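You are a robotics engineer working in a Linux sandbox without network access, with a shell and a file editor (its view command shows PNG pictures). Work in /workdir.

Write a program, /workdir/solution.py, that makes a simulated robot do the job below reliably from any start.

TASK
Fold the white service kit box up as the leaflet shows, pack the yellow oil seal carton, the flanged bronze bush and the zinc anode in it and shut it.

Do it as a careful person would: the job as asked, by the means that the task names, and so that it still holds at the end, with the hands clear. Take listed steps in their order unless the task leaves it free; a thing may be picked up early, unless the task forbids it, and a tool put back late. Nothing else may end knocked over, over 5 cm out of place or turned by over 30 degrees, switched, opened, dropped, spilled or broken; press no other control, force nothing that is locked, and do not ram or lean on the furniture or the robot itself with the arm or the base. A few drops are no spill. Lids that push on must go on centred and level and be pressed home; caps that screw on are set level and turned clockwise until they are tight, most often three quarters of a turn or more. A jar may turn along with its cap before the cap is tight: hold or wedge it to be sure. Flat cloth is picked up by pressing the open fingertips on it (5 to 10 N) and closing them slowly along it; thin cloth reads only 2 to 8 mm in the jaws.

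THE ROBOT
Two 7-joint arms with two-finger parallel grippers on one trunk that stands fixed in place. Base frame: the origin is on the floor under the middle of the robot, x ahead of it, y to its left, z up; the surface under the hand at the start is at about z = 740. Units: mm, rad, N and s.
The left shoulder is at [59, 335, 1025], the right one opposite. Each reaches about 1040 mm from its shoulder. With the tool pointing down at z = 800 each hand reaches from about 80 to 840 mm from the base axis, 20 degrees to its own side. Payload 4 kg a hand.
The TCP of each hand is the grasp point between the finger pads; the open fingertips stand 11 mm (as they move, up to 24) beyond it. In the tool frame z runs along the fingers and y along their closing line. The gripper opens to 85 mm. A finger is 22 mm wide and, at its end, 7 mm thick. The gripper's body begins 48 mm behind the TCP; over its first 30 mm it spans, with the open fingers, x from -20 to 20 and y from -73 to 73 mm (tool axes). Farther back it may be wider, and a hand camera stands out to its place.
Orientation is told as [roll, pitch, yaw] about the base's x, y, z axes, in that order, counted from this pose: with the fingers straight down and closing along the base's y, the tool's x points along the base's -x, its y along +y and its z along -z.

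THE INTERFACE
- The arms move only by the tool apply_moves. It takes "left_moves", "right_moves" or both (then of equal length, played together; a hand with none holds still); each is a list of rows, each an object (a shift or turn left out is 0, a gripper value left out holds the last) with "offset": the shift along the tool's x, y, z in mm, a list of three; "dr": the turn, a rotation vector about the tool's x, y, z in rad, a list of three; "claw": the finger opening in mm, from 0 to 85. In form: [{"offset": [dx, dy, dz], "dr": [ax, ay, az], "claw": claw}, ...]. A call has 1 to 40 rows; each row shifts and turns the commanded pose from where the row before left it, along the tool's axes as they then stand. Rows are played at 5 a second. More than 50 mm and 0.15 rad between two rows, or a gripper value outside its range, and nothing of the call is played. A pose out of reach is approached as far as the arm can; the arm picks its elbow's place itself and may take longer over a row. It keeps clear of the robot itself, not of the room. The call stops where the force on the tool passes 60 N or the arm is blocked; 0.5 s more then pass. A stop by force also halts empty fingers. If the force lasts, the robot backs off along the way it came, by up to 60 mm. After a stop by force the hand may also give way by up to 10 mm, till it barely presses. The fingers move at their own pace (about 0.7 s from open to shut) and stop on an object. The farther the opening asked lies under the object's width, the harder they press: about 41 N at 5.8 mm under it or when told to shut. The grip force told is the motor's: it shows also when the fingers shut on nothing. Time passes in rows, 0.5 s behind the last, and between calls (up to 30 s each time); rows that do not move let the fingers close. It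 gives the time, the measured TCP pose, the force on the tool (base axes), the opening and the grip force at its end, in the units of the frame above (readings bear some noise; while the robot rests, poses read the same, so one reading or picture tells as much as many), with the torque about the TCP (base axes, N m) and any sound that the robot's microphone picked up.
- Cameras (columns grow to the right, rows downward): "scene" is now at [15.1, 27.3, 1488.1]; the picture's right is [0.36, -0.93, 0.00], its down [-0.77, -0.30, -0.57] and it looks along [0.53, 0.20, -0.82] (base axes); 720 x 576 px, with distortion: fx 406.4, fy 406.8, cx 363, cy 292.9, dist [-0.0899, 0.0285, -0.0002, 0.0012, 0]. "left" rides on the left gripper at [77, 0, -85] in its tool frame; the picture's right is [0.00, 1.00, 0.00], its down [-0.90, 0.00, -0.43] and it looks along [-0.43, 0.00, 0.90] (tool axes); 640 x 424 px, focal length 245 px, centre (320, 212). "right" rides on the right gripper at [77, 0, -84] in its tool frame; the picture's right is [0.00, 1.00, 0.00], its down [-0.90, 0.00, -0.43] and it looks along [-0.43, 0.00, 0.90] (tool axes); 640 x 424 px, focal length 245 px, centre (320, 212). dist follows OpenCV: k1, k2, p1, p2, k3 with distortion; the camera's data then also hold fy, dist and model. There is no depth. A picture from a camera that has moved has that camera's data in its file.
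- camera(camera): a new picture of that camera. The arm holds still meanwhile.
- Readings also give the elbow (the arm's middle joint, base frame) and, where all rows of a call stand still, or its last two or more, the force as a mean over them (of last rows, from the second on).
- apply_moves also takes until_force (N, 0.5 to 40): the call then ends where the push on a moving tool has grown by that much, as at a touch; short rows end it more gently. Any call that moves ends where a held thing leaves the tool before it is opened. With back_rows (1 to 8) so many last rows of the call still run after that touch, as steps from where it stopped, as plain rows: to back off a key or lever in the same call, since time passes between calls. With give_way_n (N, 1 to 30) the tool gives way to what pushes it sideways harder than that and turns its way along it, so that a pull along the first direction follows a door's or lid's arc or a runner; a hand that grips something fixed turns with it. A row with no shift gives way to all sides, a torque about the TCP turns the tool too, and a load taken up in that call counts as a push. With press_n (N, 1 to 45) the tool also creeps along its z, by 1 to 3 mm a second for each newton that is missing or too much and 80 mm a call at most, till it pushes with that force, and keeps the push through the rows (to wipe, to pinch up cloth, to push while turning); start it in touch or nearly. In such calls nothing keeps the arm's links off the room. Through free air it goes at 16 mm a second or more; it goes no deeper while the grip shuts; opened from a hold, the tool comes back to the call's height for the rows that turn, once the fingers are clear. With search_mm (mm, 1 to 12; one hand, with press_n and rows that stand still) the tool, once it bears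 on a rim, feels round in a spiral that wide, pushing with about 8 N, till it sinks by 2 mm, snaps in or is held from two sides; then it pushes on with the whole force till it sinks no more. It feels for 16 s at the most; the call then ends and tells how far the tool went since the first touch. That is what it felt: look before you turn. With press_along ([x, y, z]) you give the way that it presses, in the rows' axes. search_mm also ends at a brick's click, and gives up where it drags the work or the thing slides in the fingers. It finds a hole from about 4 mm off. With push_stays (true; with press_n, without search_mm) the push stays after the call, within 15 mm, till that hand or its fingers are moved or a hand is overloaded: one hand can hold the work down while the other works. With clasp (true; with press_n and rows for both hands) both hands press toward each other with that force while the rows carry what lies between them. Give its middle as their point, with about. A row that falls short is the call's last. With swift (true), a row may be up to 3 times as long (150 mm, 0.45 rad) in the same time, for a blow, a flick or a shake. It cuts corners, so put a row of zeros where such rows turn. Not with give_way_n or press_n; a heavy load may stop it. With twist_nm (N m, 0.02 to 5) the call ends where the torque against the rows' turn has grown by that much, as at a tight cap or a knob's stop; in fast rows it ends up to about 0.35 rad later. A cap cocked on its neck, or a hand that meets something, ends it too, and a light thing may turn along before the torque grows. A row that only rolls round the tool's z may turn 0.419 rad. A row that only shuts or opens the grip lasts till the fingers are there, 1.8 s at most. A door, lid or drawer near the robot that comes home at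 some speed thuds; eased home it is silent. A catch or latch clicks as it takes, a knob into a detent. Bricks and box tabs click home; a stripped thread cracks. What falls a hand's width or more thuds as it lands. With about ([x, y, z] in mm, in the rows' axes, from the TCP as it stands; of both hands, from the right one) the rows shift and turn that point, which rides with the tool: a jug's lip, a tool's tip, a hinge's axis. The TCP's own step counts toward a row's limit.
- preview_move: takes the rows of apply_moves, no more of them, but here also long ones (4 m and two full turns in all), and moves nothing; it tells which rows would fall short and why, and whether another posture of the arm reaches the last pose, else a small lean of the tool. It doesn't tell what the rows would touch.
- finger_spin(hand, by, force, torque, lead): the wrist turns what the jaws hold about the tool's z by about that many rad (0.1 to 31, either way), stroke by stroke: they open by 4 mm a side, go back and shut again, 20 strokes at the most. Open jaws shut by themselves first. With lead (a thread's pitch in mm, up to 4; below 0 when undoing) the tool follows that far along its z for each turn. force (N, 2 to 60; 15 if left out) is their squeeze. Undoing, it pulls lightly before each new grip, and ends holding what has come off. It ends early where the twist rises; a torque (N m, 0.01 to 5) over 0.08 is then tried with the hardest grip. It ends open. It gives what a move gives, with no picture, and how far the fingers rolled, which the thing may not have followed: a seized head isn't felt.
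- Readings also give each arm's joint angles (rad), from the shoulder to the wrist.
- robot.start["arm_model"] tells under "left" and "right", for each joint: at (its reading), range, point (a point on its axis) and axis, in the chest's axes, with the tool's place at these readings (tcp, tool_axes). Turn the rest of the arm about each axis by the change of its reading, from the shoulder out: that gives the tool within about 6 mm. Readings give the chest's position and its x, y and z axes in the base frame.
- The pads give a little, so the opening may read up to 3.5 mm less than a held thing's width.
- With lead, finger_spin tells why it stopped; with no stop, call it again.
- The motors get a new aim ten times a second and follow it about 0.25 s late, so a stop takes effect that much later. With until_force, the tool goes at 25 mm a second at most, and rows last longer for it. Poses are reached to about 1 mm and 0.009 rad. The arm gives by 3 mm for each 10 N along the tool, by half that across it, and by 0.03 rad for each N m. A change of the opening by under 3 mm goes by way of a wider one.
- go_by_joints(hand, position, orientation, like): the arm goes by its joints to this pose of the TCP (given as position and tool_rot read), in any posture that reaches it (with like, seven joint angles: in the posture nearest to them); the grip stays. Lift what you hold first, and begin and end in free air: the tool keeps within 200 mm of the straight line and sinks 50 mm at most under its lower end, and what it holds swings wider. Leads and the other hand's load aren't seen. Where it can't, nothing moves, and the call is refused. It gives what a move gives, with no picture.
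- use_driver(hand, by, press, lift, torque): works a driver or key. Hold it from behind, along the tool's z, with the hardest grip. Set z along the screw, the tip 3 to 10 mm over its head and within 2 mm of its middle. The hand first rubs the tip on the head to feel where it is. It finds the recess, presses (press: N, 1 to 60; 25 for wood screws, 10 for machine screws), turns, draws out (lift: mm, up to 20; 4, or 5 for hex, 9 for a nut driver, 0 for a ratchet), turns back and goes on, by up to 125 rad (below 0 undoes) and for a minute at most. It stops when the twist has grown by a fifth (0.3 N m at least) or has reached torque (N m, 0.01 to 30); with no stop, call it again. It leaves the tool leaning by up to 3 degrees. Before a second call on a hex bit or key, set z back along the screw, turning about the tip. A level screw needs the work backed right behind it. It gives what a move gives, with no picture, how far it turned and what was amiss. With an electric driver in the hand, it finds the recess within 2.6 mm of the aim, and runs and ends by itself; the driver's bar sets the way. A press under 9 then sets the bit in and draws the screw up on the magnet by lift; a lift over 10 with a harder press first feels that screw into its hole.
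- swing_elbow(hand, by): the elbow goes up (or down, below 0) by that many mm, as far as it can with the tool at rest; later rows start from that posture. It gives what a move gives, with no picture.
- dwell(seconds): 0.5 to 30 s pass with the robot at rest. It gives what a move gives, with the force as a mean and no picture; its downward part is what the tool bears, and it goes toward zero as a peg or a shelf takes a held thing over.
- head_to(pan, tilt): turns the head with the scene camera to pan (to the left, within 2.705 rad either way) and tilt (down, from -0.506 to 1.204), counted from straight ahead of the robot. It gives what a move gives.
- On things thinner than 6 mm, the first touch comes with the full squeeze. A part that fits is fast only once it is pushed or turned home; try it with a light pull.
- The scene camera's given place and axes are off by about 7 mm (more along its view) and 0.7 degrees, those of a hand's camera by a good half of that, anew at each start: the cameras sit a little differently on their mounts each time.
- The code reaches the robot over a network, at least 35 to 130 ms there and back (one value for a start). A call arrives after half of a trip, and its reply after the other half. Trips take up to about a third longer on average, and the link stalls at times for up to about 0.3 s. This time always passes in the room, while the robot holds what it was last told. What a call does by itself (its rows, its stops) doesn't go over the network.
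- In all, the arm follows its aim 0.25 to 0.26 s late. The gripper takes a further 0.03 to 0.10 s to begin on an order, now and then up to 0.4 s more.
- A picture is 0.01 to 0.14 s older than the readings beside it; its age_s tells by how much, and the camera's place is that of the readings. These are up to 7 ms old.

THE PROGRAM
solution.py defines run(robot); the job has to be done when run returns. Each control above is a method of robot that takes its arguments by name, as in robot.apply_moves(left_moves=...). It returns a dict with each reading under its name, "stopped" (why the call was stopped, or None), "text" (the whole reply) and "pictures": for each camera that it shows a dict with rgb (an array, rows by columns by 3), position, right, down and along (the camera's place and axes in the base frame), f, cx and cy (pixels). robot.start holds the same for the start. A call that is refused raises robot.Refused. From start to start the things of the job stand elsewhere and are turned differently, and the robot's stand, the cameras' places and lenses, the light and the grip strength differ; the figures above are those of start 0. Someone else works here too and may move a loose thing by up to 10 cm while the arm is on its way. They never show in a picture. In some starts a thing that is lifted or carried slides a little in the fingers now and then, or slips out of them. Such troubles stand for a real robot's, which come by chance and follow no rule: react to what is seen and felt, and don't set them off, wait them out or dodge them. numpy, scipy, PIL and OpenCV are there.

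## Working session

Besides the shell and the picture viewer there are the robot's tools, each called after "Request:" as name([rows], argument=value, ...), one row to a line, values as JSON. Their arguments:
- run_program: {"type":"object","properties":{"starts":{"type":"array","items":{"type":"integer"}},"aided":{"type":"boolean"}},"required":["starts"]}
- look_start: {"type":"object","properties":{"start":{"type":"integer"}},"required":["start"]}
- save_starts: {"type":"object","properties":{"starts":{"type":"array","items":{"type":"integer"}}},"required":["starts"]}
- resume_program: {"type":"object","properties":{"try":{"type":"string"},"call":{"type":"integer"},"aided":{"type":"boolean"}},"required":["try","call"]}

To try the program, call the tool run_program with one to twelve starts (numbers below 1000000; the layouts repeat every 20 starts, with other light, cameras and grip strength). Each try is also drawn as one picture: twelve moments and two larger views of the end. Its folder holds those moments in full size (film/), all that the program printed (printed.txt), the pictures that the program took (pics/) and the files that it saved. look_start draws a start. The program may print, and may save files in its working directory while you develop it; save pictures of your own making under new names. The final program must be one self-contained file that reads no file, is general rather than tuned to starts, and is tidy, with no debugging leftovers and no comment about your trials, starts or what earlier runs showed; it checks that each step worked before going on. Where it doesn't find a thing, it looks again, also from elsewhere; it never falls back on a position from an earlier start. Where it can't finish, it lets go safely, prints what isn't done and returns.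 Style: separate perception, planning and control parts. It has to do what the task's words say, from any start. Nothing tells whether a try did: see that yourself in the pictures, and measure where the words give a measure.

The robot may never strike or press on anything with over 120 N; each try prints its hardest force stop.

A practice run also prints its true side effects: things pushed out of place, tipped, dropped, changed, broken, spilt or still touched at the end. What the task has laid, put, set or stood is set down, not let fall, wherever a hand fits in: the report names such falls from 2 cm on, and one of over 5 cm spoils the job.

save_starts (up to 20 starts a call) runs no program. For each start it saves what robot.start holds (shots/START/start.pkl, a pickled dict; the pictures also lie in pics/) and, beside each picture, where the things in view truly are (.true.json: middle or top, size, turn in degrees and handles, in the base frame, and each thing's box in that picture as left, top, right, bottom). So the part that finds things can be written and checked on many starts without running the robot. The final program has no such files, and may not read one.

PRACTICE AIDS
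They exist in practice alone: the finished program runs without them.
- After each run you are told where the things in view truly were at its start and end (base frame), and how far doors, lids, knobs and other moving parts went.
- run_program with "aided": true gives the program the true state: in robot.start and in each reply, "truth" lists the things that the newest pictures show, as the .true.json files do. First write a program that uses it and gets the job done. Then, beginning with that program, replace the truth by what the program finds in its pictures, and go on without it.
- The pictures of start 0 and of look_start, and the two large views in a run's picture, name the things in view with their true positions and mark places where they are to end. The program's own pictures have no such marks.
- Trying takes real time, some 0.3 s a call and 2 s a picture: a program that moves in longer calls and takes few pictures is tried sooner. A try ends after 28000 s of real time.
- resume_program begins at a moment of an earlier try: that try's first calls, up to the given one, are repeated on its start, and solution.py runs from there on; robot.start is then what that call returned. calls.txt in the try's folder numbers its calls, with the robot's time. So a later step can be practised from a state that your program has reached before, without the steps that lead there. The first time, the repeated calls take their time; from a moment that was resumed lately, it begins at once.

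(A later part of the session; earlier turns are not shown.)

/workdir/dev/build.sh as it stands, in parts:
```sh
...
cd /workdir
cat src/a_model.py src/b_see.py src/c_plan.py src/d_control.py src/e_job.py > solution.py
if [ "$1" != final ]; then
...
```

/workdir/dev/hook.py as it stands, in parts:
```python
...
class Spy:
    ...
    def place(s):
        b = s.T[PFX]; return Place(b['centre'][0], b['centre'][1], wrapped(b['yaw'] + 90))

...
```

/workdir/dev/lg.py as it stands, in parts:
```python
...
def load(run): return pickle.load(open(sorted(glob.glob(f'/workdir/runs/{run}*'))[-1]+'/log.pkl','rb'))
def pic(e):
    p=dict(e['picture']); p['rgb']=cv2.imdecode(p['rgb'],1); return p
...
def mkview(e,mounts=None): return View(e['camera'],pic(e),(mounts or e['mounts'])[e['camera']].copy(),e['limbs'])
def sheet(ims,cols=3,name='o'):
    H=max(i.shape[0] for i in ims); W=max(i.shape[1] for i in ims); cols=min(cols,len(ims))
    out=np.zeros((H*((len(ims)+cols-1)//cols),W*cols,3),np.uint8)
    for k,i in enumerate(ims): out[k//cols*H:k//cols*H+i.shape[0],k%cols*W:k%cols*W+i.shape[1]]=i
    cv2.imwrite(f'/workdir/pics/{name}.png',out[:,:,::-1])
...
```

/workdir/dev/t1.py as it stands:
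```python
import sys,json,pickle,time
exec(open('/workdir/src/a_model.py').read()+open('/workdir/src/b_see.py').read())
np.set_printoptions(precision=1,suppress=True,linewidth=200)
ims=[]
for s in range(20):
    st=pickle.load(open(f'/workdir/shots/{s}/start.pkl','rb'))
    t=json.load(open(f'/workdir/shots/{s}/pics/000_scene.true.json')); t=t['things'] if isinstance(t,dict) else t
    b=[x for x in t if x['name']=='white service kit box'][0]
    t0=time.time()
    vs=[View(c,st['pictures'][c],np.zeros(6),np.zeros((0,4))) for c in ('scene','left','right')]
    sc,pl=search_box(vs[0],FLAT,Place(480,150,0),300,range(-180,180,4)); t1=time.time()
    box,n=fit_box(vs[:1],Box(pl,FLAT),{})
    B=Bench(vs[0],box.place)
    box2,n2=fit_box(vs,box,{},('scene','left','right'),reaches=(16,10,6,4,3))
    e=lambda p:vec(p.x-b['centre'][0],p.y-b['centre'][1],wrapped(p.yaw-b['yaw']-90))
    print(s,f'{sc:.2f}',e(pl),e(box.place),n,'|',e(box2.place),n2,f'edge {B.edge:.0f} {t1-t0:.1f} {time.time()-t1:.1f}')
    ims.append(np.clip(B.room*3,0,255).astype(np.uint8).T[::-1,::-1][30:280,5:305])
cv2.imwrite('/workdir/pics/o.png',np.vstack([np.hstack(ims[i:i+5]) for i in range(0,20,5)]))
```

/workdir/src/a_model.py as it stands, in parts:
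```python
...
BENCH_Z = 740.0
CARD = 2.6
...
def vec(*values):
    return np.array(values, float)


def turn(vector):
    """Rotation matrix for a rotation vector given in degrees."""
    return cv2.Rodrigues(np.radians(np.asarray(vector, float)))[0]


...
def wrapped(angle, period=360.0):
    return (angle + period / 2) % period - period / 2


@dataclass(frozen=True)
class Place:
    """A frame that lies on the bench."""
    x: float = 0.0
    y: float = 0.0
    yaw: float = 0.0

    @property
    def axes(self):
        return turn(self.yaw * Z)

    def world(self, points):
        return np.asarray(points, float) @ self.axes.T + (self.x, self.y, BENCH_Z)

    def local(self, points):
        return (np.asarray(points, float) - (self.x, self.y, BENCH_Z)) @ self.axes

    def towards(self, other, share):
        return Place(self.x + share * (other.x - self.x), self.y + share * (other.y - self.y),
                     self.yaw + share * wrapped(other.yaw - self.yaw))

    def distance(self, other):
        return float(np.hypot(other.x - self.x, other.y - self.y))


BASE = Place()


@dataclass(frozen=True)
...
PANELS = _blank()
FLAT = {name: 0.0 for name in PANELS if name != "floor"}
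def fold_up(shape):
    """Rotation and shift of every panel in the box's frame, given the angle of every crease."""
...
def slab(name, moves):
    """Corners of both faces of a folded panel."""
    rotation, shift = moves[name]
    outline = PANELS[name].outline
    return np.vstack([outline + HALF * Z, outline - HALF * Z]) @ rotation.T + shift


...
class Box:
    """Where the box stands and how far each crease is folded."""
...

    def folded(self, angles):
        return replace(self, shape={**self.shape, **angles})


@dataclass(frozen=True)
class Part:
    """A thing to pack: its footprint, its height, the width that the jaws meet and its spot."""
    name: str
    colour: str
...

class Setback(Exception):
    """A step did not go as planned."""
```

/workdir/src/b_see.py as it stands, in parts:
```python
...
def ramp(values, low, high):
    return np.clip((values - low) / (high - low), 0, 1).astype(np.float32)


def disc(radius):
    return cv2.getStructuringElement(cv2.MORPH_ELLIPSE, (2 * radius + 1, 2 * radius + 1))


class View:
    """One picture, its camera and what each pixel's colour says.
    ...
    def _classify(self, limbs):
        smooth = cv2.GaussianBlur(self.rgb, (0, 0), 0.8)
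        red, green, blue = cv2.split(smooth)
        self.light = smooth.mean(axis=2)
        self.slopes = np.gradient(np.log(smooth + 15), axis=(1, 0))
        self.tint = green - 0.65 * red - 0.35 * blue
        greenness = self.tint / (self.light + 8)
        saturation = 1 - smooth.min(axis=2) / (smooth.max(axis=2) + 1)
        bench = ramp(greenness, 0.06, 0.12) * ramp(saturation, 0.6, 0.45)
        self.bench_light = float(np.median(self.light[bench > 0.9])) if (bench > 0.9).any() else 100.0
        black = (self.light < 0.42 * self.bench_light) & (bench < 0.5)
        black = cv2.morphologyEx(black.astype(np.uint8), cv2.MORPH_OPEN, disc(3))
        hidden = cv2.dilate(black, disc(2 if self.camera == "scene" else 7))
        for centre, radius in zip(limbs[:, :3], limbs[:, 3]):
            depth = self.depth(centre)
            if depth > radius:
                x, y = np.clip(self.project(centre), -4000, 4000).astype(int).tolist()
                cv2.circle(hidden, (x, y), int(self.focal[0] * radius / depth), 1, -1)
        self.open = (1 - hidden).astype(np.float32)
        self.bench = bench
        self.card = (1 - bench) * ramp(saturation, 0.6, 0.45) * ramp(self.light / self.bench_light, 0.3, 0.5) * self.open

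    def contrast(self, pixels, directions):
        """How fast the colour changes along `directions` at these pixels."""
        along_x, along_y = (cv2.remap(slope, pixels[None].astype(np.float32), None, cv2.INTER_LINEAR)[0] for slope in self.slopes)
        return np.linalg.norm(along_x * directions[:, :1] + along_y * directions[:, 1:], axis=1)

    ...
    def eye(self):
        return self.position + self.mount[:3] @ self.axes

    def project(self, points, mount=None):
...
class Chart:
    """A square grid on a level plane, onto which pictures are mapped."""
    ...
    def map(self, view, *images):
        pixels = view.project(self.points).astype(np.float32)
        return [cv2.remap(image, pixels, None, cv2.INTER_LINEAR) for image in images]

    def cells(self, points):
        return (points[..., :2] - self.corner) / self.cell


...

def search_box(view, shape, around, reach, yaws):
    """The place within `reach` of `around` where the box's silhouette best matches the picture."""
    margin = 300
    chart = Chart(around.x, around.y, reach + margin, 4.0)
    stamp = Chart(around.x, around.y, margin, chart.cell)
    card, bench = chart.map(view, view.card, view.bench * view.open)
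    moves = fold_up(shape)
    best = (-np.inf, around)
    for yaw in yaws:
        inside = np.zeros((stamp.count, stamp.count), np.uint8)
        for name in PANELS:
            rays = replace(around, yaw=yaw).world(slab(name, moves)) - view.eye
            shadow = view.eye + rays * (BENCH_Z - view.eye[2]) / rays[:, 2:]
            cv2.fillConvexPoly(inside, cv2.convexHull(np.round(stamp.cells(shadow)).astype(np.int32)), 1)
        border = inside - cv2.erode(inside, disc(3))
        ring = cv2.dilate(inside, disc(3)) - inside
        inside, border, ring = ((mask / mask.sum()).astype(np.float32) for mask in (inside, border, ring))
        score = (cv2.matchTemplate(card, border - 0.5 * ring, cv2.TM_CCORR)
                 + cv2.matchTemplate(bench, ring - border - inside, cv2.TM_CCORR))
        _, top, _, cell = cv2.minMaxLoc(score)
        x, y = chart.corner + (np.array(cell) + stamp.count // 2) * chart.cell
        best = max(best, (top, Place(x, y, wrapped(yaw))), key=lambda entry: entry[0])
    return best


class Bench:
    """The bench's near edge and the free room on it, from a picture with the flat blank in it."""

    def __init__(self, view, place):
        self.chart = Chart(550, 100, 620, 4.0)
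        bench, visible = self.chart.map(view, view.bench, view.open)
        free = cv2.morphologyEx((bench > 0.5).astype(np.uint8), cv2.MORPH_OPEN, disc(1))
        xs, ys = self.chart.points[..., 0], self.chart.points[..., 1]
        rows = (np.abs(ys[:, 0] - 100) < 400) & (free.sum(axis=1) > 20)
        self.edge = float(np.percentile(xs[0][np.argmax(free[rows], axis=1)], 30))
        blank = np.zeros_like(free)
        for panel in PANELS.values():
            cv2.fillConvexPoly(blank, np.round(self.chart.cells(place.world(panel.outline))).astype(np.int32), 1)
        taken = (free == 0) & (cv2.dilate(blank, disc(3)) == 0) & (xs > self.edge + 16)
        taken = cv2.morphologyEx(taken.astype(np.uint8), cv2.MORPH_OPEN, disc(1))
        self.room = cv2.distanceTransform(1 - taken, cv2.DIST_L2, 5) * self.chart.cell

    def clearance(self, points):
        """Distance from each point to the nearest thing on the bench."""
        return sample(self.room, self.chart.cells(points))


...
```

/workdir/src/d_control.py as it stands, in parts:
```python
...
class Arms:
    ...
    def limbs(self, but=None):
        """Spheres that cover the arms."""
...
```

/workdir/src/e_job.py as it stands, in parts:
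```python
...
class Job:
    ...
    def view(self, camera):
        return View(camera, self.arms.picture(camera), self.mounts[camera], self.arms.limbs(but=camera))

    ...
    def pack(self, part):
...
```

```bash
cd /workdir; cp -r src src_041; python3 - <<'E'
import re
p='src/a_model.py'; s=open(p).read()
a=s.index('@dataclass(frozen=True)\nclass Part:'); b=s.index('class Setback')
s=s[:a]+'''@dataclass(frozen=True)
class Part:
    """A thing to pack. Its colour is told against the bench's, as ranges of three logarithms:
    red over green, blue over green, and brightness."""
    name: str
    colour: tuple
    solids: tuple
    grip: float
    symmetry: int
    spot: tuple


def _block(length, width, height):
    return np.array(list(itertools.product((-length / 2, length / 2), (-width / 2, width / 2), (CARD, CARD + height))))


def _cylinder(diameter, height):
    return np.array([turn(angle * Z) @ (diameter / 2, 0, z) for angle in range(0, 360, 20) for z in (CARD, CARD + height)])


PARTS = (
    Part("oil seal carton", ((0.15, 0.9), (-9, -0.85), (-0.5, 9)), (_block(54, 54, 18),), 54, 90, (2, 58)),
    Part("bronze bush", ((0.36, 1.3), (-0.9, 0.15), (-1.2, 9)), (_cylinder(41, 4), _cylinder(32, 22)), 32, 15, (16, -5)),
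    Part("zinc anode", ((0.06, 0.32), (0.0, 0.34), (-0.6, 0.46)), (_block(56, 30, 18),), 30, 180, (-12, -52)),
)


'''+s[b:]
s=s.replace('''    def distance(self, other):
        return float(np.hypot(other.x - self.x, other.y - self.y))
''','''    def distance(self, other):
        return float(np.hypot(other.x - self.x, other.y - self.y))

    def near(self, other, distance, angle):
        return self.distance(other) < distance and abs(wrapped(other.yaw - self.yaw)) < angle
''')
s=s.replace('''    def folded(self, angles):
        return replace(self, shape={**self.shape, **angles})
''','''    def folded(self, angles):
        return replace(self, shape={**self.shape, **angles})

    @property
    def solids(self):
        moves = fold_up(self.shape)
        return [slab(name, moves) for name in PANELS]
''')
open(p,'w').write(s)

p='src/b_see.py'; s=open(p).read()
a=s.index('def search_box'); b=s.index('class Bench')
s=s[:a]+'''def search(view, solids, own, ground, around, reach, cell, yaws):
    """The place within `reach` of `around` where the silhouette of these convex solids best
    parts the thing's `own` pixels from the `ground`, and how well it does: up to about 2."""
    margin = 1.3 * max(np.linalg.norm(solid, axis=1).max() for solid in solids) + 4 * cell
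    chart = Chart(around.x, around.y, reach + margin, cell)
    stamp = Chart(around.x, around.y, margin, cell)
    own, ground = chart.map(view, own, ground)
    best = (-np.inf, around)
    for yaw in yaws:
        inside = np.zeros((stamp.count, stamp.count), np.uint8)
        for solid in solids:
            rays = replace(around, yaw=yaw).world(solid) - view.eye
            shadow = view.eye + rays * (BENCH_Z - view.eye[2]) / np.minimum(rays[:, 2:], -20)
            cv2.fillConvexPoly(inside, cv2.convexHull(np.round(16 * stamp.cells(shadow)).astype(np.int32)), 1, shift=4)
        border = inside - cv2.erode(inside, disc(3))
        ring = cv2.dilate(inside, disc(3)) - inside
        inside, border, ring = ((mask / max(1, mask.sum())).astype(np.float32) for mask in (inside, border, ring))
        score = (cv2.matchTemplate(own, border - 0.5 * ring, cv2.TM_CCORR)
                 + cv2.matchTemplate(ground, ring - border - inside, cv2.TM_CCORR))
        _, top, _, cell_of_top = cv2.minMaxLoc(score)
        x, y = chart.corner + (np.array(cell_of_top) + stamp.count // 2) * cell
        best = max(best, (top, Place(x, y, wrapped(yaw))), key=lambda entry: entry[0])
    return best


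def search_box(view, box, reach, turns):
    return search(view, box.solids, view.card, view.bench * view.open, box.place, reach, 4.0, box.place.yaw + turns)


def search_part(view, part, around, reach):
    """Where a part lies, and how sure that is."""
    own = view.showing(part.colour)
    ground = (1 - own) * view.open * (1 - 0.7 * view.card)
    yaws = np.arange(0, part.symmetry, 15)
    for cell, step in ((3.0, 5), (2.0, 2), (1.5, 0)):
        score, around = search(view, part.solids, own, ground, around, reach, cell, yaws)
        reach, yaws = 5 * cell, around.yaw + step * np.arange(-2, 3)
    return score, around


'''+s[b:]
s=s.replace('''        self.bench_light = float(np.median(self.light[bench > 0.9])) if (bench > 0.9).any() else 100.0
''','''        bench_colour = np.median(smooth[bench > 0.9], axis=0) if (bench > 0.9).any() else vec(90, 115, 95)
        self.bench_light = float(bench_colour.mean())
        self.against_bench = np.log((smooth + 4) / (bench_colour + 4))
''')
s=s.replace('''    def contrast(self, pixels''','''    def showing(self, colour):
        """How well each pixel lies within a part's ranges of colour."""
        red, green, blue = np.moveaxis(self.against_bench, 2, 0)
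        fits = self.open
        for value, (low, high) in zip((red - green, blue - green, green), colour):
            fits = fits * ramp(value, low - 0.04, low + 0.04) * ramp(value, high + 0.04, high - 0.04)
        return fits

    def contrast(self, pixels''')
open(p,'w').write(s)
E
cat > dev/t5.py <<'E'
exec(open('/workdir/dev/lg.py').read())
import json,time
def err(p,t,part): return vec(p.x-t['centre'][0],p.y-t['centre'][1],wrapped(p.yaw-t['yaw'],part.symmetry) if part.symmetry>20 else 0)
if len(sys.argv)==1:
  for s in range(20):
    st=pickle.load(open(f'/workdir/shots/{s}/start.pkl','rb'))
    t=json.load(open(f'/workdir/shots/{s}/pics/000_scene.true.json')); t=t['things'] if isinstance(t,dict) else t
    v=View('scene',st['pictures']['scene'],np.zeros(6),np.zeros((0,4))); o=''; t0=time.time()
    for part in PARTS:
        tt=[x for x in t if x['name'].endswith(part.name)][0]
        sc,p=search_part(v,part,Place(500,-50),420); o+=f' {sc:.2f} {err(p,tt,part).round()}'
    print(s,o,f'{time.time()-t0:.1f}')
for run in sys.argv[1:]:
    for e in load(run):
        if e['call']=='camera' and e['where'][-1].split(':')[0] in ('pack','find_blank'):
            v=mkview(e); o=''
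            for part in PARTS:
                tt=[x for k,x in e['T'].items() if k.endswith(part.name)][0]
                sc,p=search_part(v,part,Place(500,-50),420) if v.camera=='scene' else search_part(v,part,Place(tt['centre'][0]+20,tt['centre'][1]-30),130)
                o+=f' {sc:.2f} {err(p,tt,part).round()}'
            print(run,e['n'],e['where'][-1],v.camera,o)
E
python3 dev/t5.py; python3 dev/t5.py 041_start8 041_start4
```

```text
0  0.53 [-3.  8. -1.] 0.75 [ 116. -219.    0.] 0.90 [363.  34.   4.] 0.4
1  0.56 [18. -8.  2.] 0.70 [ 284. -162.    0.] 0.95 [474.  14.  -8.] 0.4
2  0.49 [19. 10.  0.] 0.84 [280. -34.   0.] 0.73 [464. 302.  -7.] 0.4
3  0.42 [14. 10. -4.] 0.86 [ 235. -107.    0.] 0.87 [446. 267.  -3.] 0.4
4  0.34 [ 6.  4. -4.] 0.75 [ 167. -222.    0.] 0.77 [-372. -176.    4.] 0.4
5  0.40 [21.  4. -1.] 0.71 [ 180. -134.    0.] 0.82 [188.  76. -12.] 0.4
6  0.41 [  4. -11.  -1.] 0.73 [ 126. -155.    0.] 0.97 [ 94. -17.  82.] 0.4
7  0.35 [13. -1. -2.] 0.75 [  53. -136.    0.] 0.82 [ -2. 287.   1.] 0.3
8  0.50 [10. -1.  0.] 0.75 [ 198. -226.    0.] 0.93 [469.  -1.  87.] 0.4
9  0.48 [16.  2. -3.] 0.81 [  65. -280.    0.] 0.90 [373.  22.  80.] 0.4
10  0.20 [24. 24.  3.] 0.70 [  11. -278.    0.] 0.67 [ 134. -108.    7.] 0.4
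11  0.45 [27.  1.  4.] 0.77 [ 212. -191.    0.] 0.91 [376.  13.  44.] 0.4
12  0.63 [22. -2.  0.] 0.74 [ 176. -198.    0.] 0.97 [482.   7. -82.] 0.4
13  0.58 [  8. -16.  -2.] 0.73 [ 194. -171.    0.] 0.92 [222.  37. -20.] 0.4
14  0.37 [ 4. -6. -1.] 0.51 [-5. -4.  0.] 0.75 [157.  48. -19.] 0.3
15  0.51 [18.  1. -3.] 0.74 [ 130. -192.    0.] 0.41 [ 372. -364.  -88.] 0.3
16  0.46 [ 0.  2. -2.] 0.86 [  36. -267.    0.] 0.73 [ 326. -182.    1.] 0.3
17  0.47 [-6.  7.  1.] 0.74 [ 170. -184.    0.] 0.83 [136. 262.  24.] 0.4
18  0.52 [24. -8.  1.] 0.68 [186. -56.   0.] 0.87 [324. 229.  72.] 0.3
19  0.45 [10. -8.  4.] 0.79 [ 166. -187.    0.] 0.85 [319. 187. -47.] 0.4
041_start8 3 find_blank:1059 scene  0.48 [ 9.  8. -2.] 0.79 [ 196. -226.    0.] 0.83 [456.  14.  -3.]
041_start8 214 pack:1203 right  0.74 [0. 4. 1.] 1.16 [-0. -2.  0.] 0.82 [ 2. -0.  2.]
041_start8 218 pack:1212 scene  0.20 [-244. -420.    3.] 0.56 [ 6. -2.  0.] 0.86 [ 60. 195.   3.]
041_start8 219 pack:1213 right  0.63 [-15. -32.  -3.] 0.29 [141.  41.   0.] 0.30 [-22.  55.  -2.]
041_start8 223 pack:1218 right  0.25 [ 14. -18.  44.] 0.30 [116. -12.   0.] 0.32 [ -0. 106.   5.]
041_start8 225 pack:1203 right  0.22 [  -4. -160.   -2.] 1.08 [ 1. -2.  0.] 0.62 [ 2. -1.  4.]
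041_start8 229 pack:1212 scene  0.52 [ 6. -4.  0.] 0.13 [198. 175.   0.] 0.86 [ 60. 194.   5.]
041_start8 230 pack:1213 right  0.23 [0. 2. 0.] 0.33 [ -4. -59.   0.] 0.33 [ -4.   2. -10.]
041_start8 234 pack:1218 right  0.23 [0. 2. 0.] 0.97 [1. 1. 0.] 0.29 [-18. -20.  86.]
041_start8 236 pack:1203 right  0.22 [  -6. -160.   -2.] 0.14 [ -42. -110.    0.] 0.84 [ 1. -0.  4.]
041_start8 240 pack:1212 scene  0.47 [-4. -4. -1.] 0.78 [ 163. -504.    0.] 0.88 [-47. 136.  -5.]
041_start8 241 pack:1213 right  0.22 [-114.   50.    1.] 1.08 [1. 0. 0.] 0.85 [150. -80.  53.]
041_start8 245 pack:1218 right  0.23 [-114.   59.    1.] 1.10 [1. 0. 0.] 0.84 [146. -74.  55.]
041_start4 3 find_blank:1059 scene  0.38 [ 4.  5. -4.] 0.88 [ 119. -275.    0.] 0.70 [-373.  -88.    6.]
041_start4 240 pack:1203 right  0.75 [-2. -5.  1.] 1.13 [-1. -2.  0.] 0.85 [ 0. -2.  2.]
041_start4 244 pack:1212 scene  0.19 [ -22. -453.   20.] 0.55 [ 212. -346.    0.] 0.76 [-130.  227.   22.]
041_start4 245 pack:1213 right  0.61 [-15. -32.  -2.] 0.27 [-4. 80.  0.] 0.23 [-30.  86. -74.]
041_start4 249 pack:1218 right  0.50 [-3.  3. -1.] 0.17 [-88. 114.   0.] 0.30 [-109.   87.  -76.]
041_start4 251 pack:1203 right  0.07 [  -6. -174.   38.] 1.12 [-1. -2.  0.] 0.59 [ 0. -2. -1.]
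041_start4 255 pack:1212 scene  0.22 [107. 110.  37.] 0.15 [-105. -178.    0.] 0.79 [-112.  219.  -67.]
041_start4 256 pack:1213 right  0.17 [  -8. -126.  -28.] 0.43 [ 10. -52.   0.] 0.30 [76. 80. 36.]
041_start4 260 pack:1218 right  0.35 [ 26.  -4. -14.] 0.69 [0. 0. 0.] 0.36 [116.  42.  34.]
041_start4 262 pack:1203 right  0.02 [ -80. -166.   30.] 0.12 [ -24. -136.    0.] 1.11 [-2. -3. -1.]
041_start4 266 pack:1212 scene  0.24 [-102. -268.  -13.] 0.73 [-1.  1.  0.] 0.81 [-80. 116.  -2.]
041_start4 267 pack:1213 right  0.15 [-94. -88.   1.] 1.11 [-0. -0.  0.] 0.80 [25. 96.  2.]
041_start4 271 pack:1218 right  0.15 [-11.  46.  -1.] 0.88 [0. 0. 0.] 0.71 [94.  5.  3.]
```

```bash
cd /workdir; cat > /tmp/q.py <<'E'
exec(open('/workdir/dev/lg.py').read())
ims=[]
for run,ns in (('041_start8',(3,214,245)),):
    for e in load(run):
        if e['n'] in ns:
            v=mkview(e); ims.append(pic(e)['rgb'])
            ims.append((255*np.dstack([v.showing(p.colour) for p in PARTS])).astype(np.uint8))
sheet(ims,2)
E
python3 /tmp/q.py
```

```text
(no output)
```

View /workdir/pics/o.png

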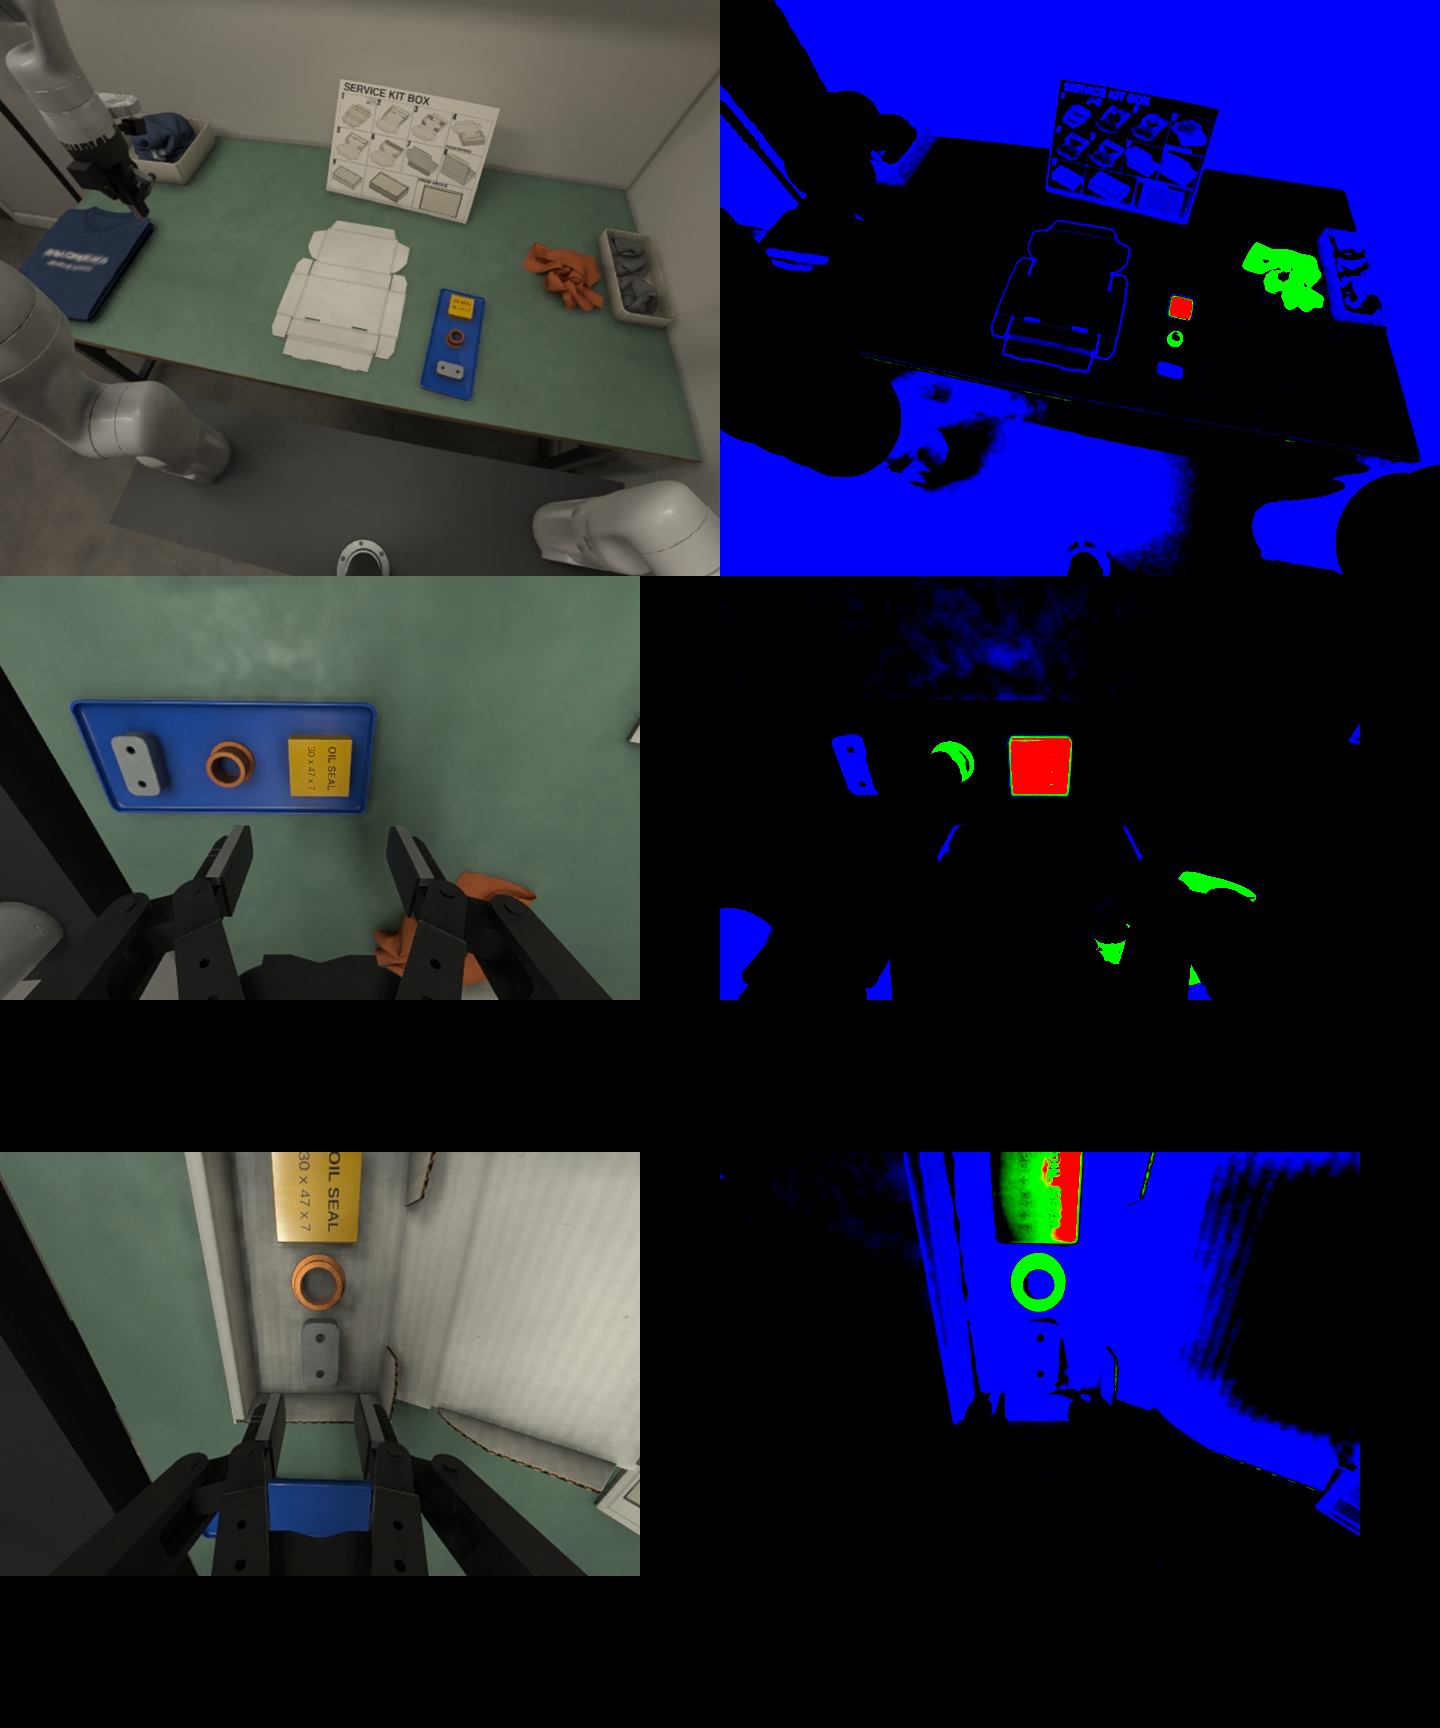

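```bash
cd /workdir; python3 - <<'E'
p='src/a_model.py'; s=open(p).read()
s=s.replace('''    """A thing to pack. Its colour is told against the bench's, as ranges of three logarithms:
    red over green, blue over green, and brightness."""''','''    """A thing to pack. Its colour is a range each of hue, saturation and brightness (bench = 1)."""''')
s=s.replace("((0.15, 0.9), (-9, -0.85), (-0.5, 9))","((33, 66), (0.25, 2), (0.5, 9))")
s=s.replace("((0.36, 1.3), (-0.9, 0.15), (-1.2, 9))","((5, 33), (0.25, 2), (0.35, 9))")
s=s.replace("((0.06, 0.32), (0.0, 0.34), (-0.6, 0.46))","((-9, 369), (-1, 0.125), (0.6, 1.7))")
s=s.replace('''    def near(self''','''    def near(self''')
s=s.replace('''

class Setback''','''TRAY_COLOUR = ((195, 250), (0.25, 2), (0.1, 9))
BENCH_COLOUR = np.array([0.82, 1.0, 0.91])


class Setback''')
open(p,'w').write(s)

p='src/b_see.py'; s=open(p).read()
s=s.replace('''        self.against_bench = np.log((smooth + 4) / (bench_colour + 4))
        black = (self.light < 0.42 * self.bench_light) & (bench < 0.5)
''','''        self.hsv = cv2.split(cv2.cvtColor((smooth * BENCH_COLOUR / bench_colour).astype(np.float32), cv2.COLOR_RGB2HSV))
        black = (self.light < 0.42 * self.bench_light) & (bench < 0.5) & (np.abs(red - blue) < 20)
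''')
a=s.index('    def showing'); b=s.index('    def contrast')
s=s[:a]+'''    def showing(self, colour):
        """How well each pixel lies within these ranges of hue, saturation and brightness."""
        fits = self.open
        for value, (low, high), blur in zip(self.hsv, colour, (3, 0.03, 0.1)):
            fits = fits * ramp(value, low - blur, low + blur) * ramp(value, high + blur, high - blur)
        return fits

'''+s[b:]
a=s.index('def search('); b=s.index('class Bench')
s=s[:a]+'''def search(view, solids, own, ground, around, reach, cell, yaws):
    """The place within `reach` of `around` where the silhouette of these convex solids has most of
    the thing's `own` pixels just inside it and of the `ground` round it, and its score up to 1."""
    margin = 1.3 * max(np.linalg.norm(solid, axis=1).max() for solid in solids) + 5 * cell
    chart = Chart(around.x, around.y, reach + margin, cell)
    stamp = Chart(around.x, around.y, margin, cell)
    own, ground = chart.map(view, own, ground)
    best = (-np.inf, around)
    for yaw in yaws:
        inside = np.zeros((stamp.count, stamp.count), np.uint8)
        for solid in solids:
            rays = replace(around, yaw=yaw).world(solid) - view.eye
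            shadow = view.eye + rays * (BENCH_Z - view.eye[2]) / np.minimum(rays[:, 2:], -20)
            cv2.fillConvexPoly(inside, cv2.convexHull(np.round(stamp.cells(shadow)).astype(np.int32)), 1)
        border = inside - cv2.erode(inside, disc(4))
        ring = cv2.dilate(inside, disc(4)) - inside
        border, ring = ((mask / max(1, mask.sum())).astype(np.float32) for mask in (border, ring))
        score = cv2.matchTemplate(own, border, cv2.TM_CCORR) * cv2.matchTemplate(ground, ring, cv2.TM_CCORR)
        _, top, _, cell_of_top = cv2.minMaxLoc(score)
        x, y = chart.corner + (np.array(cell_of_top) + stamp.count // 2) * cell
        best = max(best, (top, Place(x, y, wrapped(yaw))), key=lambda entry: entry[0])
    return best


def search_box(view, box, reach, turns):
    return search(view, box.solids, view.card, view.bench * view.open, box.place, reach, 4.0, box.place.yaw + turns)


def search_part(view, part, around, reach, on_card=False):
    """Where a part lies on the bench or the tray, or else on card, and its score."""
    own = view.showing(part.colour)
    ground = view.card * (1 - own) if on_card else np.maximum(view.bench * view.open, view.showing(TRAY_COLOUR))
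    yaws = np.arange(0, part.symmetry, 15)
    for cell, step in ((3.0, 5), (2.0, 2), (1.5, 0)):
        score, around = search(view, part.solids, own, ground, around, reach, cell, yaws)
        reach, yaws = 6 * cell, around.yaw + step * np.arange(-2, 3)
    return score, around


'''+s[b:]
open(p,'w').write(s)
s=open('dev/t1.py').read().replace("search_box(vs[0],FLAT,Place(480,150,0),300,range(-180,180,4))","search_box(vs[0],Box(Place(480,150,0),FLAT),300,np.arange(-180,180,4))")
open('dev/t1.py','w').write(s)
E
python3 dev/t5.py; python3 dev/t5.py 041_start8 041_start4; python3 dev/t1.py
```

```text
0  0.63 [3. 4. 1.] 0.41 [1. 4. 0.] 0.46 [374.  18.  86.] 0.4
1  0.63 [12. -4.  2.] 0.39 [12. -2.  0.] 0.49 [472.  12. -11.] 0.4
2  0.64 [13. 14.  0.] 0.38 [12. 14.  0.] 0.40 [336. 342.  77.] 0.4
3  0.50 [ 9. 14. -2.] 0.28 [276. -48.   0.] 0.46 [438. 266.  -8.] 0.5
4  0.47 [-4.  0.  0.] 0.30 [ 158. -214.    0.] 0.40 [-106.  339.  -76.] 0.5
5  0.50 [10.  6.  3.] 0.31 [12.  2.  0.] 0.50 [198.  60.  69.] 0.5
6  0.57 [-5. -6. -1.] 0.29 [-12.  -8.   0.] 0.50 [ 92. -17.  83.] 0.5
7  0.56 [ 7.  4. -3.] 0.29 [104. -78.   0.] 0.47 [146.  93.  89.] 0.5
8  0.57 [1. 4. 0.] 0.31 [ 248. -172.    0.] 0.49 [456.  12.  -3.] 0.5
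9  0.53 [ 9. -2.  0.] 0.31 [ 146. -124.    0.] 0.45 [201. 248. -68.] 0.5
10  0.08 [  6.  16. -37.] 0.23 [13. 21.  0.] 0.33 [ 126. -102.  -63.] 0.5
11  0.57 [20.  2.  1.] 0.32 [ 264. -136.    0.] 0.51 [374.  13.  43.] 0.5
12  0.62 [12. -5. -1.] 0.34 [14. -2.  0.] 0.50 [478.   7. -84.] 0.5
13  0.62 [  2. -13.  -4.] 0.38 [  1. -10.   0.] 0.48 [222.  36. -24.] 0.4
14  0.53 [-5. -4. -1.] 0.26 [2. 0. 0.] 0.43 [156.  47. -19.] 0.4
15  0.56 [11. -2.  0.] 0.29 [ 184. -136.    0.] 0.40 [346. 182.   2.] 0.4
16  0.51 [-8. -4. -2.] 0.31 [  84. -212.    0.] 0.36 [302. 102.  15.] 0.5
17  0.67 [-2.  1.  1.] 0.30 [ 222. -133.    0.] 0.46 [211. 182.  19.] 0.5
18  0.58 [18. -5.  0.] 0.27 [24. -4.  0.] 0.45 [324. 228.  72.] 0.5
19  0.63 [  3. -11.   2.] 0.32 [242. -28.   0.] 0.47 [318. 186. -47.] 0.5
041_start8 3 find_blank:1059 scene  0.58 [1. 5. 0.] 0.31 [ 248. -171.    0.] 0.47 [456.  13.   0.]
041_start8 214 pack:1203 right  0.72 [ 0. -2.  0.] 0.49 [ 0. -2.  0.] 0.35 [-14.  -4.   0.]
041_start8 218 pack:1212 scene  0.09 [-192.  128.    3.] 0.31 [ 6. -1.  0.] 0.43 [ 59. 194.   2.]
041_start8 219 pack:1213 right  0.10 [-58. -35.  -3.] 0.00 [ 14. 105.   0.] 0.09 [ 96. 123.  -1.]
041_start8 223 pack:1218 right  0.17 [ 3. 36.  3.] 0.00 [84. 86.  0.] 0.30 [ 60. 129. -87.]
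041_start8 225 pack:1203 right  0.00 [-142. -192.  -11.] 0.48 [ 1. -2.  0.] 0.37 [  3.   4. -12.]
041_start8 229 pack:1212 scene  0.14 [ 6. 42. -1.] 0.05 [-202.  -20.    0.] 0.46 [ 59. 194.   5.]
041_start8 230 pack:1213 right  0.11 [ 2. 26. -2.] 0.02 [58. 88.  0.] 0.22 [104. 116.  -2.]
041_start8 234 pack:1218 right  0.12 [ 9. 41.  5.] 0.03 [-58.  92.   0.] 0.23 [126. 122.   5.]
041_start8 236 pack:1203 right  0.00 [-142. -192.  -11.] 0.00 [-142. -192.    0.] 0.50 [ 1.  2. -4.]
041_start8 240 pack:1212 scene  0.14 [ 4. 40. -1.] 0.31 [ 214. -448.    0.] 0.47 [-56. -16.  -1.]
041_start8 241 pack:1213 right  0.02 [-51.  -2. -32.] 0.01 [ 85. -94.   0.] 0.31 [-63.  40.   2.]
041_start8 245 pack:1218 right  0.04 [-50.   0.  -8.] 0.01 [ 85. -92.   0.] 0.30 [146. -79.  51.]
041_start4 3 find_blank:1059 scene  0.47 [-6.  1.  0.] 0.27 [0. 7. 0.] 0.33 [368. 297.  11.]
041_start4 240 pack:1203 right  0.71 [-1. -2.  1.] 0.52 [-2. -0.  0.] 0.36 [-16.  -4.   1.]
041_start4 244 pack:1212 scene  0.08 [-74. 152.  -2.] 0.20 [ 246. -342.    0.] 0.33 [-122.  213.  -74.]
041_start4 245 pack:1213 right  0.11 [  21. -122.   -1.] 0.00 [-142. -192.    0.] 0.01 [-120.  120.  -88.]
041_start4 249 pack:1218 right  0.15 [ -4.  38. -13.] 0.00 [114. 109.   0.] 0.01 [134. 103.  -4.]
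041_start4 251 pack:1203 right  0.00 [-142. -192.  -27.] 0.73 [-1. -2.  0.] 0.38 [-8. -5. -1.]
041_start4 255 pack:1212 scene  0.14 [-7. 40. -5.] 0.15 [-77. 156.   0.] 0.30 [-122.  214.  -72.]
041_start4 256 pack:1213 right  0.08 [-6. 26.  1.] 0.01 [  24. -110.    0.] 0.07 [-88. 129.   3.]
041_start4 260 pack:1218 right  0.13 [ -4.  34. -12.] 0.02 [-36.  94.   0.] 0.03 [-94.  97. -72.]
041_start4 262 pack:1203 right  -0.00 [-142. -192.  -27.] 0.00 [-142. -192.    0.] 0.49 [-2.  2.  5.]
041_start4 266 pack:1212 scene  0.14 [-7. 38. -5.] 0.15 [-74. 170.   0.] 0.46 [238. 214.  76.]
041_start4 267 pack:1213 right  0.00 [ 132. -126.    1.] 0.02 [110. -67.   0.] 0.19 [101. -12.  19.]
041_start4 271 pack:1218 right  0.00 [  86. -166.    9.] 0.01 [110. -69.   0.] 0.29 [162. -41.  72.]
0 0.78 [1. 7. 1.] [ 1.2  6.1 -0.4] 236 | [-0.9  1.3 -0.4] 501 edge 182 3.5 0.4
1 0.69 [ 5.  6. -1.] [9.3 4.8 1.2] 159 | [-1.6 -1.6 -0. ] 514 edge 234 3.9 0.4
2 0.81 [15. 17. -2.] [12.4 16.2 -0.4] 228 | [-0.9 -0.8 -0.2] 644 edge 242 3.5 0.4
3 0.85 [ 5. 11.  1.] [ 3.1 12.4  0.9] 240 | [ 1.  -3.2  0.2] 632 edge 286 4.2 0.5
4 0.71 [-3. -2.  0.] [-5.7 -0.6 -0. ] 227 | [-2.5 -1.3 -0.2] 637 edge 378 3.6 0.4
5 0.73 [14. 10.  0.] [13.6  7.9 -0.1] 203 | [-3.8 -1.5 -0.2] 616 edge 290 4.1 0.5
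6 0.71 [-5. -7.  0.] [-5.3 -5.4 -0.8] 210 | [-6.1 -2.3 -0.5] 523 edge 278 4.1 0.5
7 0.85 [3. 5. 1.] [0.8 5.5 0.4] 256 | [ 0.3 -3.2 -0.1] 637 edge 178 3.9 0.4
8 0.83 [-1.  3.  1.] [-1.3  2.6 -0.2] 255 | [ 0.1 -2.2 -0.5] 538 edge 230 3.6 0.5
9 0.86 [ 7.  0. -1.] [ 6.6  0.9 -0.3] 247 | [-1.  -1.7  0.2] 526 edge 182 3.5 0.5
10 0.75 [ 3. 15.  1.] [ 4.3 12.9  0.7] 221 | [ 0.2  0.9 -0.1] 586 edge 286 3.5 0.5
11 0.85 [19.  4. -1.] [15.4  3.7  0.2] 199 | [-0.2 -1.4  0.2] 711 edge 242 3.6 0.4
12 0.83 [11. -5.  0.] [10.4 -5.  -0.2] 244 | [-0.4 -1.9 -0.4] 612 edge 290 3.3 0.3
13 0.87 [ 2. -8. -1.] [ 2.  -8.7 -0.1] 241 | [ 0.7  0.2 -0.1] 678 edge 178 4.0 0.4
14 0.81 [-4. -3. -1.] [-5.4 -2.4 -0.7] 232 | [-2.5 -1.9 -0.3] 644 edge 374 3.5 0.4
15 0.79 [ 6.  4. -1.] [ 3.5  1.2 -0. ] 157 | [-1.9 -0.7 -0.2] 599 edge 182 3.5 0.4
16 0.80 [-13.  -2.  -2.] [-10.2  -4.   -0.4] 256 | [-6.  -0.1 -0.4] 755 edge 270 3.9 0.5
17 0.83 [-5. -1. -1.] [-4.6 -0.5 -0.4] 205 | [-0.9  0.9 -0.2] 517 edge 178 3.5 0.4
18 0.82 [16. -1.  1.] [12.5 -0.1  0.2] 179 | [-1.9  0.2  0.2] 527 edge 242 3.7 0.5
19 0.82 [ 0. -4. -1.] [-0.5 -7.3  0.2] 253 | [-1.2 -2.6  0.1] 564 edge 178 3.9 0.4
```

```bash
cd /workdir; python3 - <<'E'
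p='src/a_model.py'; s=open(p).read()
s=s.replace("((-9, 369), (-1, 0.125), (0.6, 1.7))","((-9, 369), (-1, 0.15), (0.25, 1.7))")
open(p,'w').write(s)
p='src/b_see.py'; s=open(p).read()
a=s.index("        black = (self.light <"); b=s.index("        self.bench = bench")
s=s[:a]+'''        self.open = 1 - self._robot((self.light < 0.42 * self.bench_light) & (bench < 0.5), limbs)
'''+s[b:]
s=s.replace('''    def showing(self''','''    def _robot(self, dark, limbs):
        """The pixels that the limbs may hide, and the dark ones that hang on them or on the picture's rim."""
        hidden = np.zeros(self.size, np.uint8)
        for centre, radius in zip(limbs[:, :3], limbs[:, 3]):
            depth = self.depth(centre)
            if depth > radius:
                x, y = np.clip(self.project(centre), -4000, 4000).astype(int).tolist()
                cv2.circle(hidden, (x, y), int(self.focal[0] * radius / depth), 1, -1)
        dark = cv2.morphologyEx((dark & (self.hsv[1] < 0.55)).astype(np.uint8), cv2.MORPH_OPEN, disc(3))
        dark = cv2.dilate(dark, disc(2 if self.camera == "scene" else 7))
        labels = cv2.connectedComponents(dark)[1]
        attached = np.isin(labels, np.union1d(labels[hidden > 0], labels[-1]))
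        return np.maximum(hidden, dark * attached).astype(np.float32)

    def showing(self''')
s=s.replace('''        ring = cv2.dilate(inside, disc(4)) - inside
''','''        ring = cv2.dilate(inside, disc(5)) - cv2.dilate(inside, disc(1))
''')
s=s.replace("cv2.matchTemplate(ground, ring, cv2.TM_CCORR)","cv2.matchTemplate(ground, ring, cv2.TM_CCORR) ** 3")
s=s.replace("(3.0, 5), (2.0, 2), (1.5, 0)","(3.0, 5), (2.0, 2), (2.0, 0)")
open(p,'w').write(s)
E
python3 dev/t5.py; python3 dev/t5.py 041_start8 041_start4; python3 dev/t1.py | cut -c1-30
```

```text
0  0.73 [3. 3. 3.] 0.52 [2. 4. 0.] 0.38 [-5.  1. -2.] 0.4
1  0.76 [13. -4.  2.] 0.48 [11. -1.  0.] 0.63 [ 575. -227.  -19.] 0.5
2  0.77 [13. 14.  0.] 0.49 [14. 14.  0.] 0.57 [487. -99. -22.] 0.5
3  0.62 [ 8. 14.  2.] 0.32 [11. 17.  0.] 0.31 [  1.  23. -26.] 0.5
4  0.54 [-2.  0. -4.] 0.26 [-11.   1.   0.] 0.30 [ 9. -7.  6.] 0.5
5  0.60 [12.  7. -3.] 0.40 [11.  5.  0.] 0.47 [108. -59.  58.] 0.5
6  0.67 [-4. -6. -1.] 0.34 [-11.  -6.   0.] 0.49 [ 144. -273.   74.] 0.5
7  0.66 [ 7.  6. -1.] 0.32 [10.  8.  0.] 0.54 [ 237. -182.   74.] 0.5
8  0.66 [1. 5. 2.] 0.37 [3. 3. 0.] 0.37 [11.  5.  1.] 0.5
9  0.67 [ 9. -3. -4.] 0.24 [10.  3.  0.] 0.33 [ 0. -6.  0.] 0.5
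10  0.06 [ 7. 17. 12.] 0.23 [9. 9. 0.] 0.31 [-1.  8. -3.] 0.5
11  0.66 [19.  2. -3.] 0.29 [21.  1.  0.] 0.59 [434. -59.  49.] 0.5
12  0.72 [12. -5.  1.] 0.46 [13. -5.  0.] 0.49 [378. -70. -89.] 0.5
13  0.72 [  3. -13.   2.] 0.50 [  1. -12.   0.] 0.37 [ -6.  -9. -20.] 0.5
14  0.63 [-5. -2. -5.] 0.30 [-3. -6.  0.] 0.26 [-13.   1.  33.] 0.5
15  0.71 [11. -3.  0.] 0.33 [10. -1.  0.] 0.49 [ 428. -132.   82.] 0.4
16  0.63 [-8. -3.  2.] 0.31 [-5. -1.  0.] 0.40 [272. -29.  80.] 0.5
17  0.78 [-2.  1. -1.] 0.43 [-2.  3.  0.] 0.32 [-9.  9.  1.] 0.4
18  0.68 [19. -5.  0.] 0.36 [18. -7.  0.] 0.31 [ 31. -16.  -6.] 0.4
19  0.74 [  3. -11.  -1.] 0.35 [ 5. -9.  0.] 0.34 [-4. -7. 19.] 0.4
041_start8 3 find_blank:1059 scene  0.68 [1. 5. 0.] 0.37 [3. 5. 0.] 0.35 [-5.  1. -4.]
041_start8 214 pack:1203 right  0.78 [1. 0. 2.] 0.76 [ 1. -1.  0.] 0.65 [137.  86.  83.]
041_start8 218 pack:1212 scene  0.03 [-194.  127.    3.] 0.40 [5. 1. 0.] 0.36 [11. -6.  5.]
041_start8 219 pack:1213 right  0.02 [-47.  20.   2.] 0.00 [16. 85.  0.] 0.00 [-28.  64. -20.]
041_start8 223 pack:1218 right  0.04 [ 6. 53.  0.] 0.00 [85. 74.  0.] 0.10 [ 54. 117.  17.]
041_start8 225 pack:1203 right  0.00 [-142. -192.  -11.] 0.78 [ 1. -1.  0.] 0.45 [ -3.  -7. -14.]
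041_start8 229 pack:1212 scene  0.04 [-38.  33.  -3.] 0.02 [-201.  -23.    0.] 0.36 [11. -6.  5.]
041_start8 230 pack:1213 right  0.01 [17. 30.  3.] 0.01 [-59.  96.   0.] 0.06 [120. 109. -22.]
041_start8 234 pack:1218 right  0.02 [ 8. 39.  3.] 0.01 [-61.  94.   0.] 0.08 [116. 101. -24.]
041_start8 236 pack:1203 right  0.00 [-142. -192.  -11.] 0.00 [-142. -192.    0.] 0.61 [ 1. -1. -4.]
041_start8 240 pack:1212 scene  0.04 [-38.  33.   0.] 0.12 [ 199. -440.    0.] 0.30 [ 133. -361.   28.]
041_start8 241 pack:1213 right  0.00 [-54. -15. -15.] 0.00 [  87. -107.    0.] 0.24 [-135.   94.   62.]
041_start8 245 pack:1218 right  0.00 [-47. -11.   0.] 0.00 [ 85. -96.   0.] 0.28 [-131.   97.   45.]
041_start4 3 find_blank:1059 scene  0.55 [-4.  1. -4.] 0.30 [-1.  5.  0.] 0.30 [-15.  -4.  -6.]
041_start4 240 pack:1203 right  0.78 [-1. -1. -1.] 0.72 [-2. -2.  0.] 0.64 [141.  72.   9.]
041_start4 244 pack:1212 scene  0.03 [-75. 152.  -2.] 0.10 [-13.  23.   0.] 0.31 [-10.  -4.  -4.]
041_start4 245 pack:1213 right  0.01 [  25. -138.   -1.] 0.00 [-142. -192.    0.] 0.03 [-105.  129.   37.]
041_start4 249 pack:1218 right  0.03 [-11.  48.  -4.] 0.00 [114. 112.   0.] 0.03 [-115.  129.  -63.]
041_start4 251 pack:1203 right  -0.00 [-142. -192.  -27.] 0.76 [-1. -3.  0.] 0.44 [ 2. -6.  3.]
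041_start4 255 pack:1212 scene  0.03 [-8. 53. -1.] 0.04 [-76. 155.   0.] 0.30 [11. -7.  6.]
041_start4 256 pack:1213 right  0.00 [34. 33. -3.] 0.00 [  24. -113.    0.] 0.01 [-78. 123.   9.]
041_start4 260 pack:1218 right  0.01 [-6. 35. -4.] 0.00 [-36.  94.   0.] 0.04 [-98. 101. -14.]
041_start4 262 pack:1203 right  -0.00 [-142. -192.  -27.] -0.00 [-142. -192.    0.] 0.62 [0. 0. 1.]
041_start4 266 pack:1212 scene  0.03 [-8. 53. -1.] 0.04 [-74. 157.   0.] 0.29 [ -6. -83.  81.]
041_start4 267 pack:1213 right  0.00 [ 129. -121.   -4.] 0.00 [112. -74.   0.] 0.05 [  29. -123.    6.]
041_start4 271 pack:1218 right  0.00 [  93. -176.   11.] 0.00 [110. -78.   0.] 0.10 [ 18. -94.  -3.]
0 0.66 [1. 7. 1.] [ 1.2  6.1 -
1 0.52 [ 5.  6. -1.] [9.3 4.8 
2 0.84 [15. 17. -2.] [12.4 16.
3 0.86 [ 5. 11.  1.] [ 3.1 12.
4 0.54 [-3. -2.  0.] [-5.8 -0.
5 0.55 [14. 10.  0.] [13.6  7.
6 0.46 [-5. -7.  0.] [-5.3 -5.
7 0.87 [3. 5. 1.] [0.8 5.5 0.4
8 0.85 [-1.  3.  1.] [-1.3  2.
9 0.87 [ 7.  4. -1.] [ 6.6  0.
10 0.59 [ 3. 15.  1.] [ 4.3 12
11 0.89 [19.  4. -1.] [15.4  3
12 0.68 [11. -5.  0.] [10.4 -5
13 0.91 [ 2. -8. -1.] [ 2.  -8
14 0.74 [-4. -3. -1.] [-5.4 -2
15 0.85 [ 6.  4. -1.] [ 3.5  1
16 0.78 [-13.  -2.  -2.] [-10.
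17 0.81 [-1. -1. -1.] [-4.6 -0
18 0.78 [16. -1.  1.] [12.5 -0
19 0.82 [ 0. -4. -1.] [-0.5 -7
```

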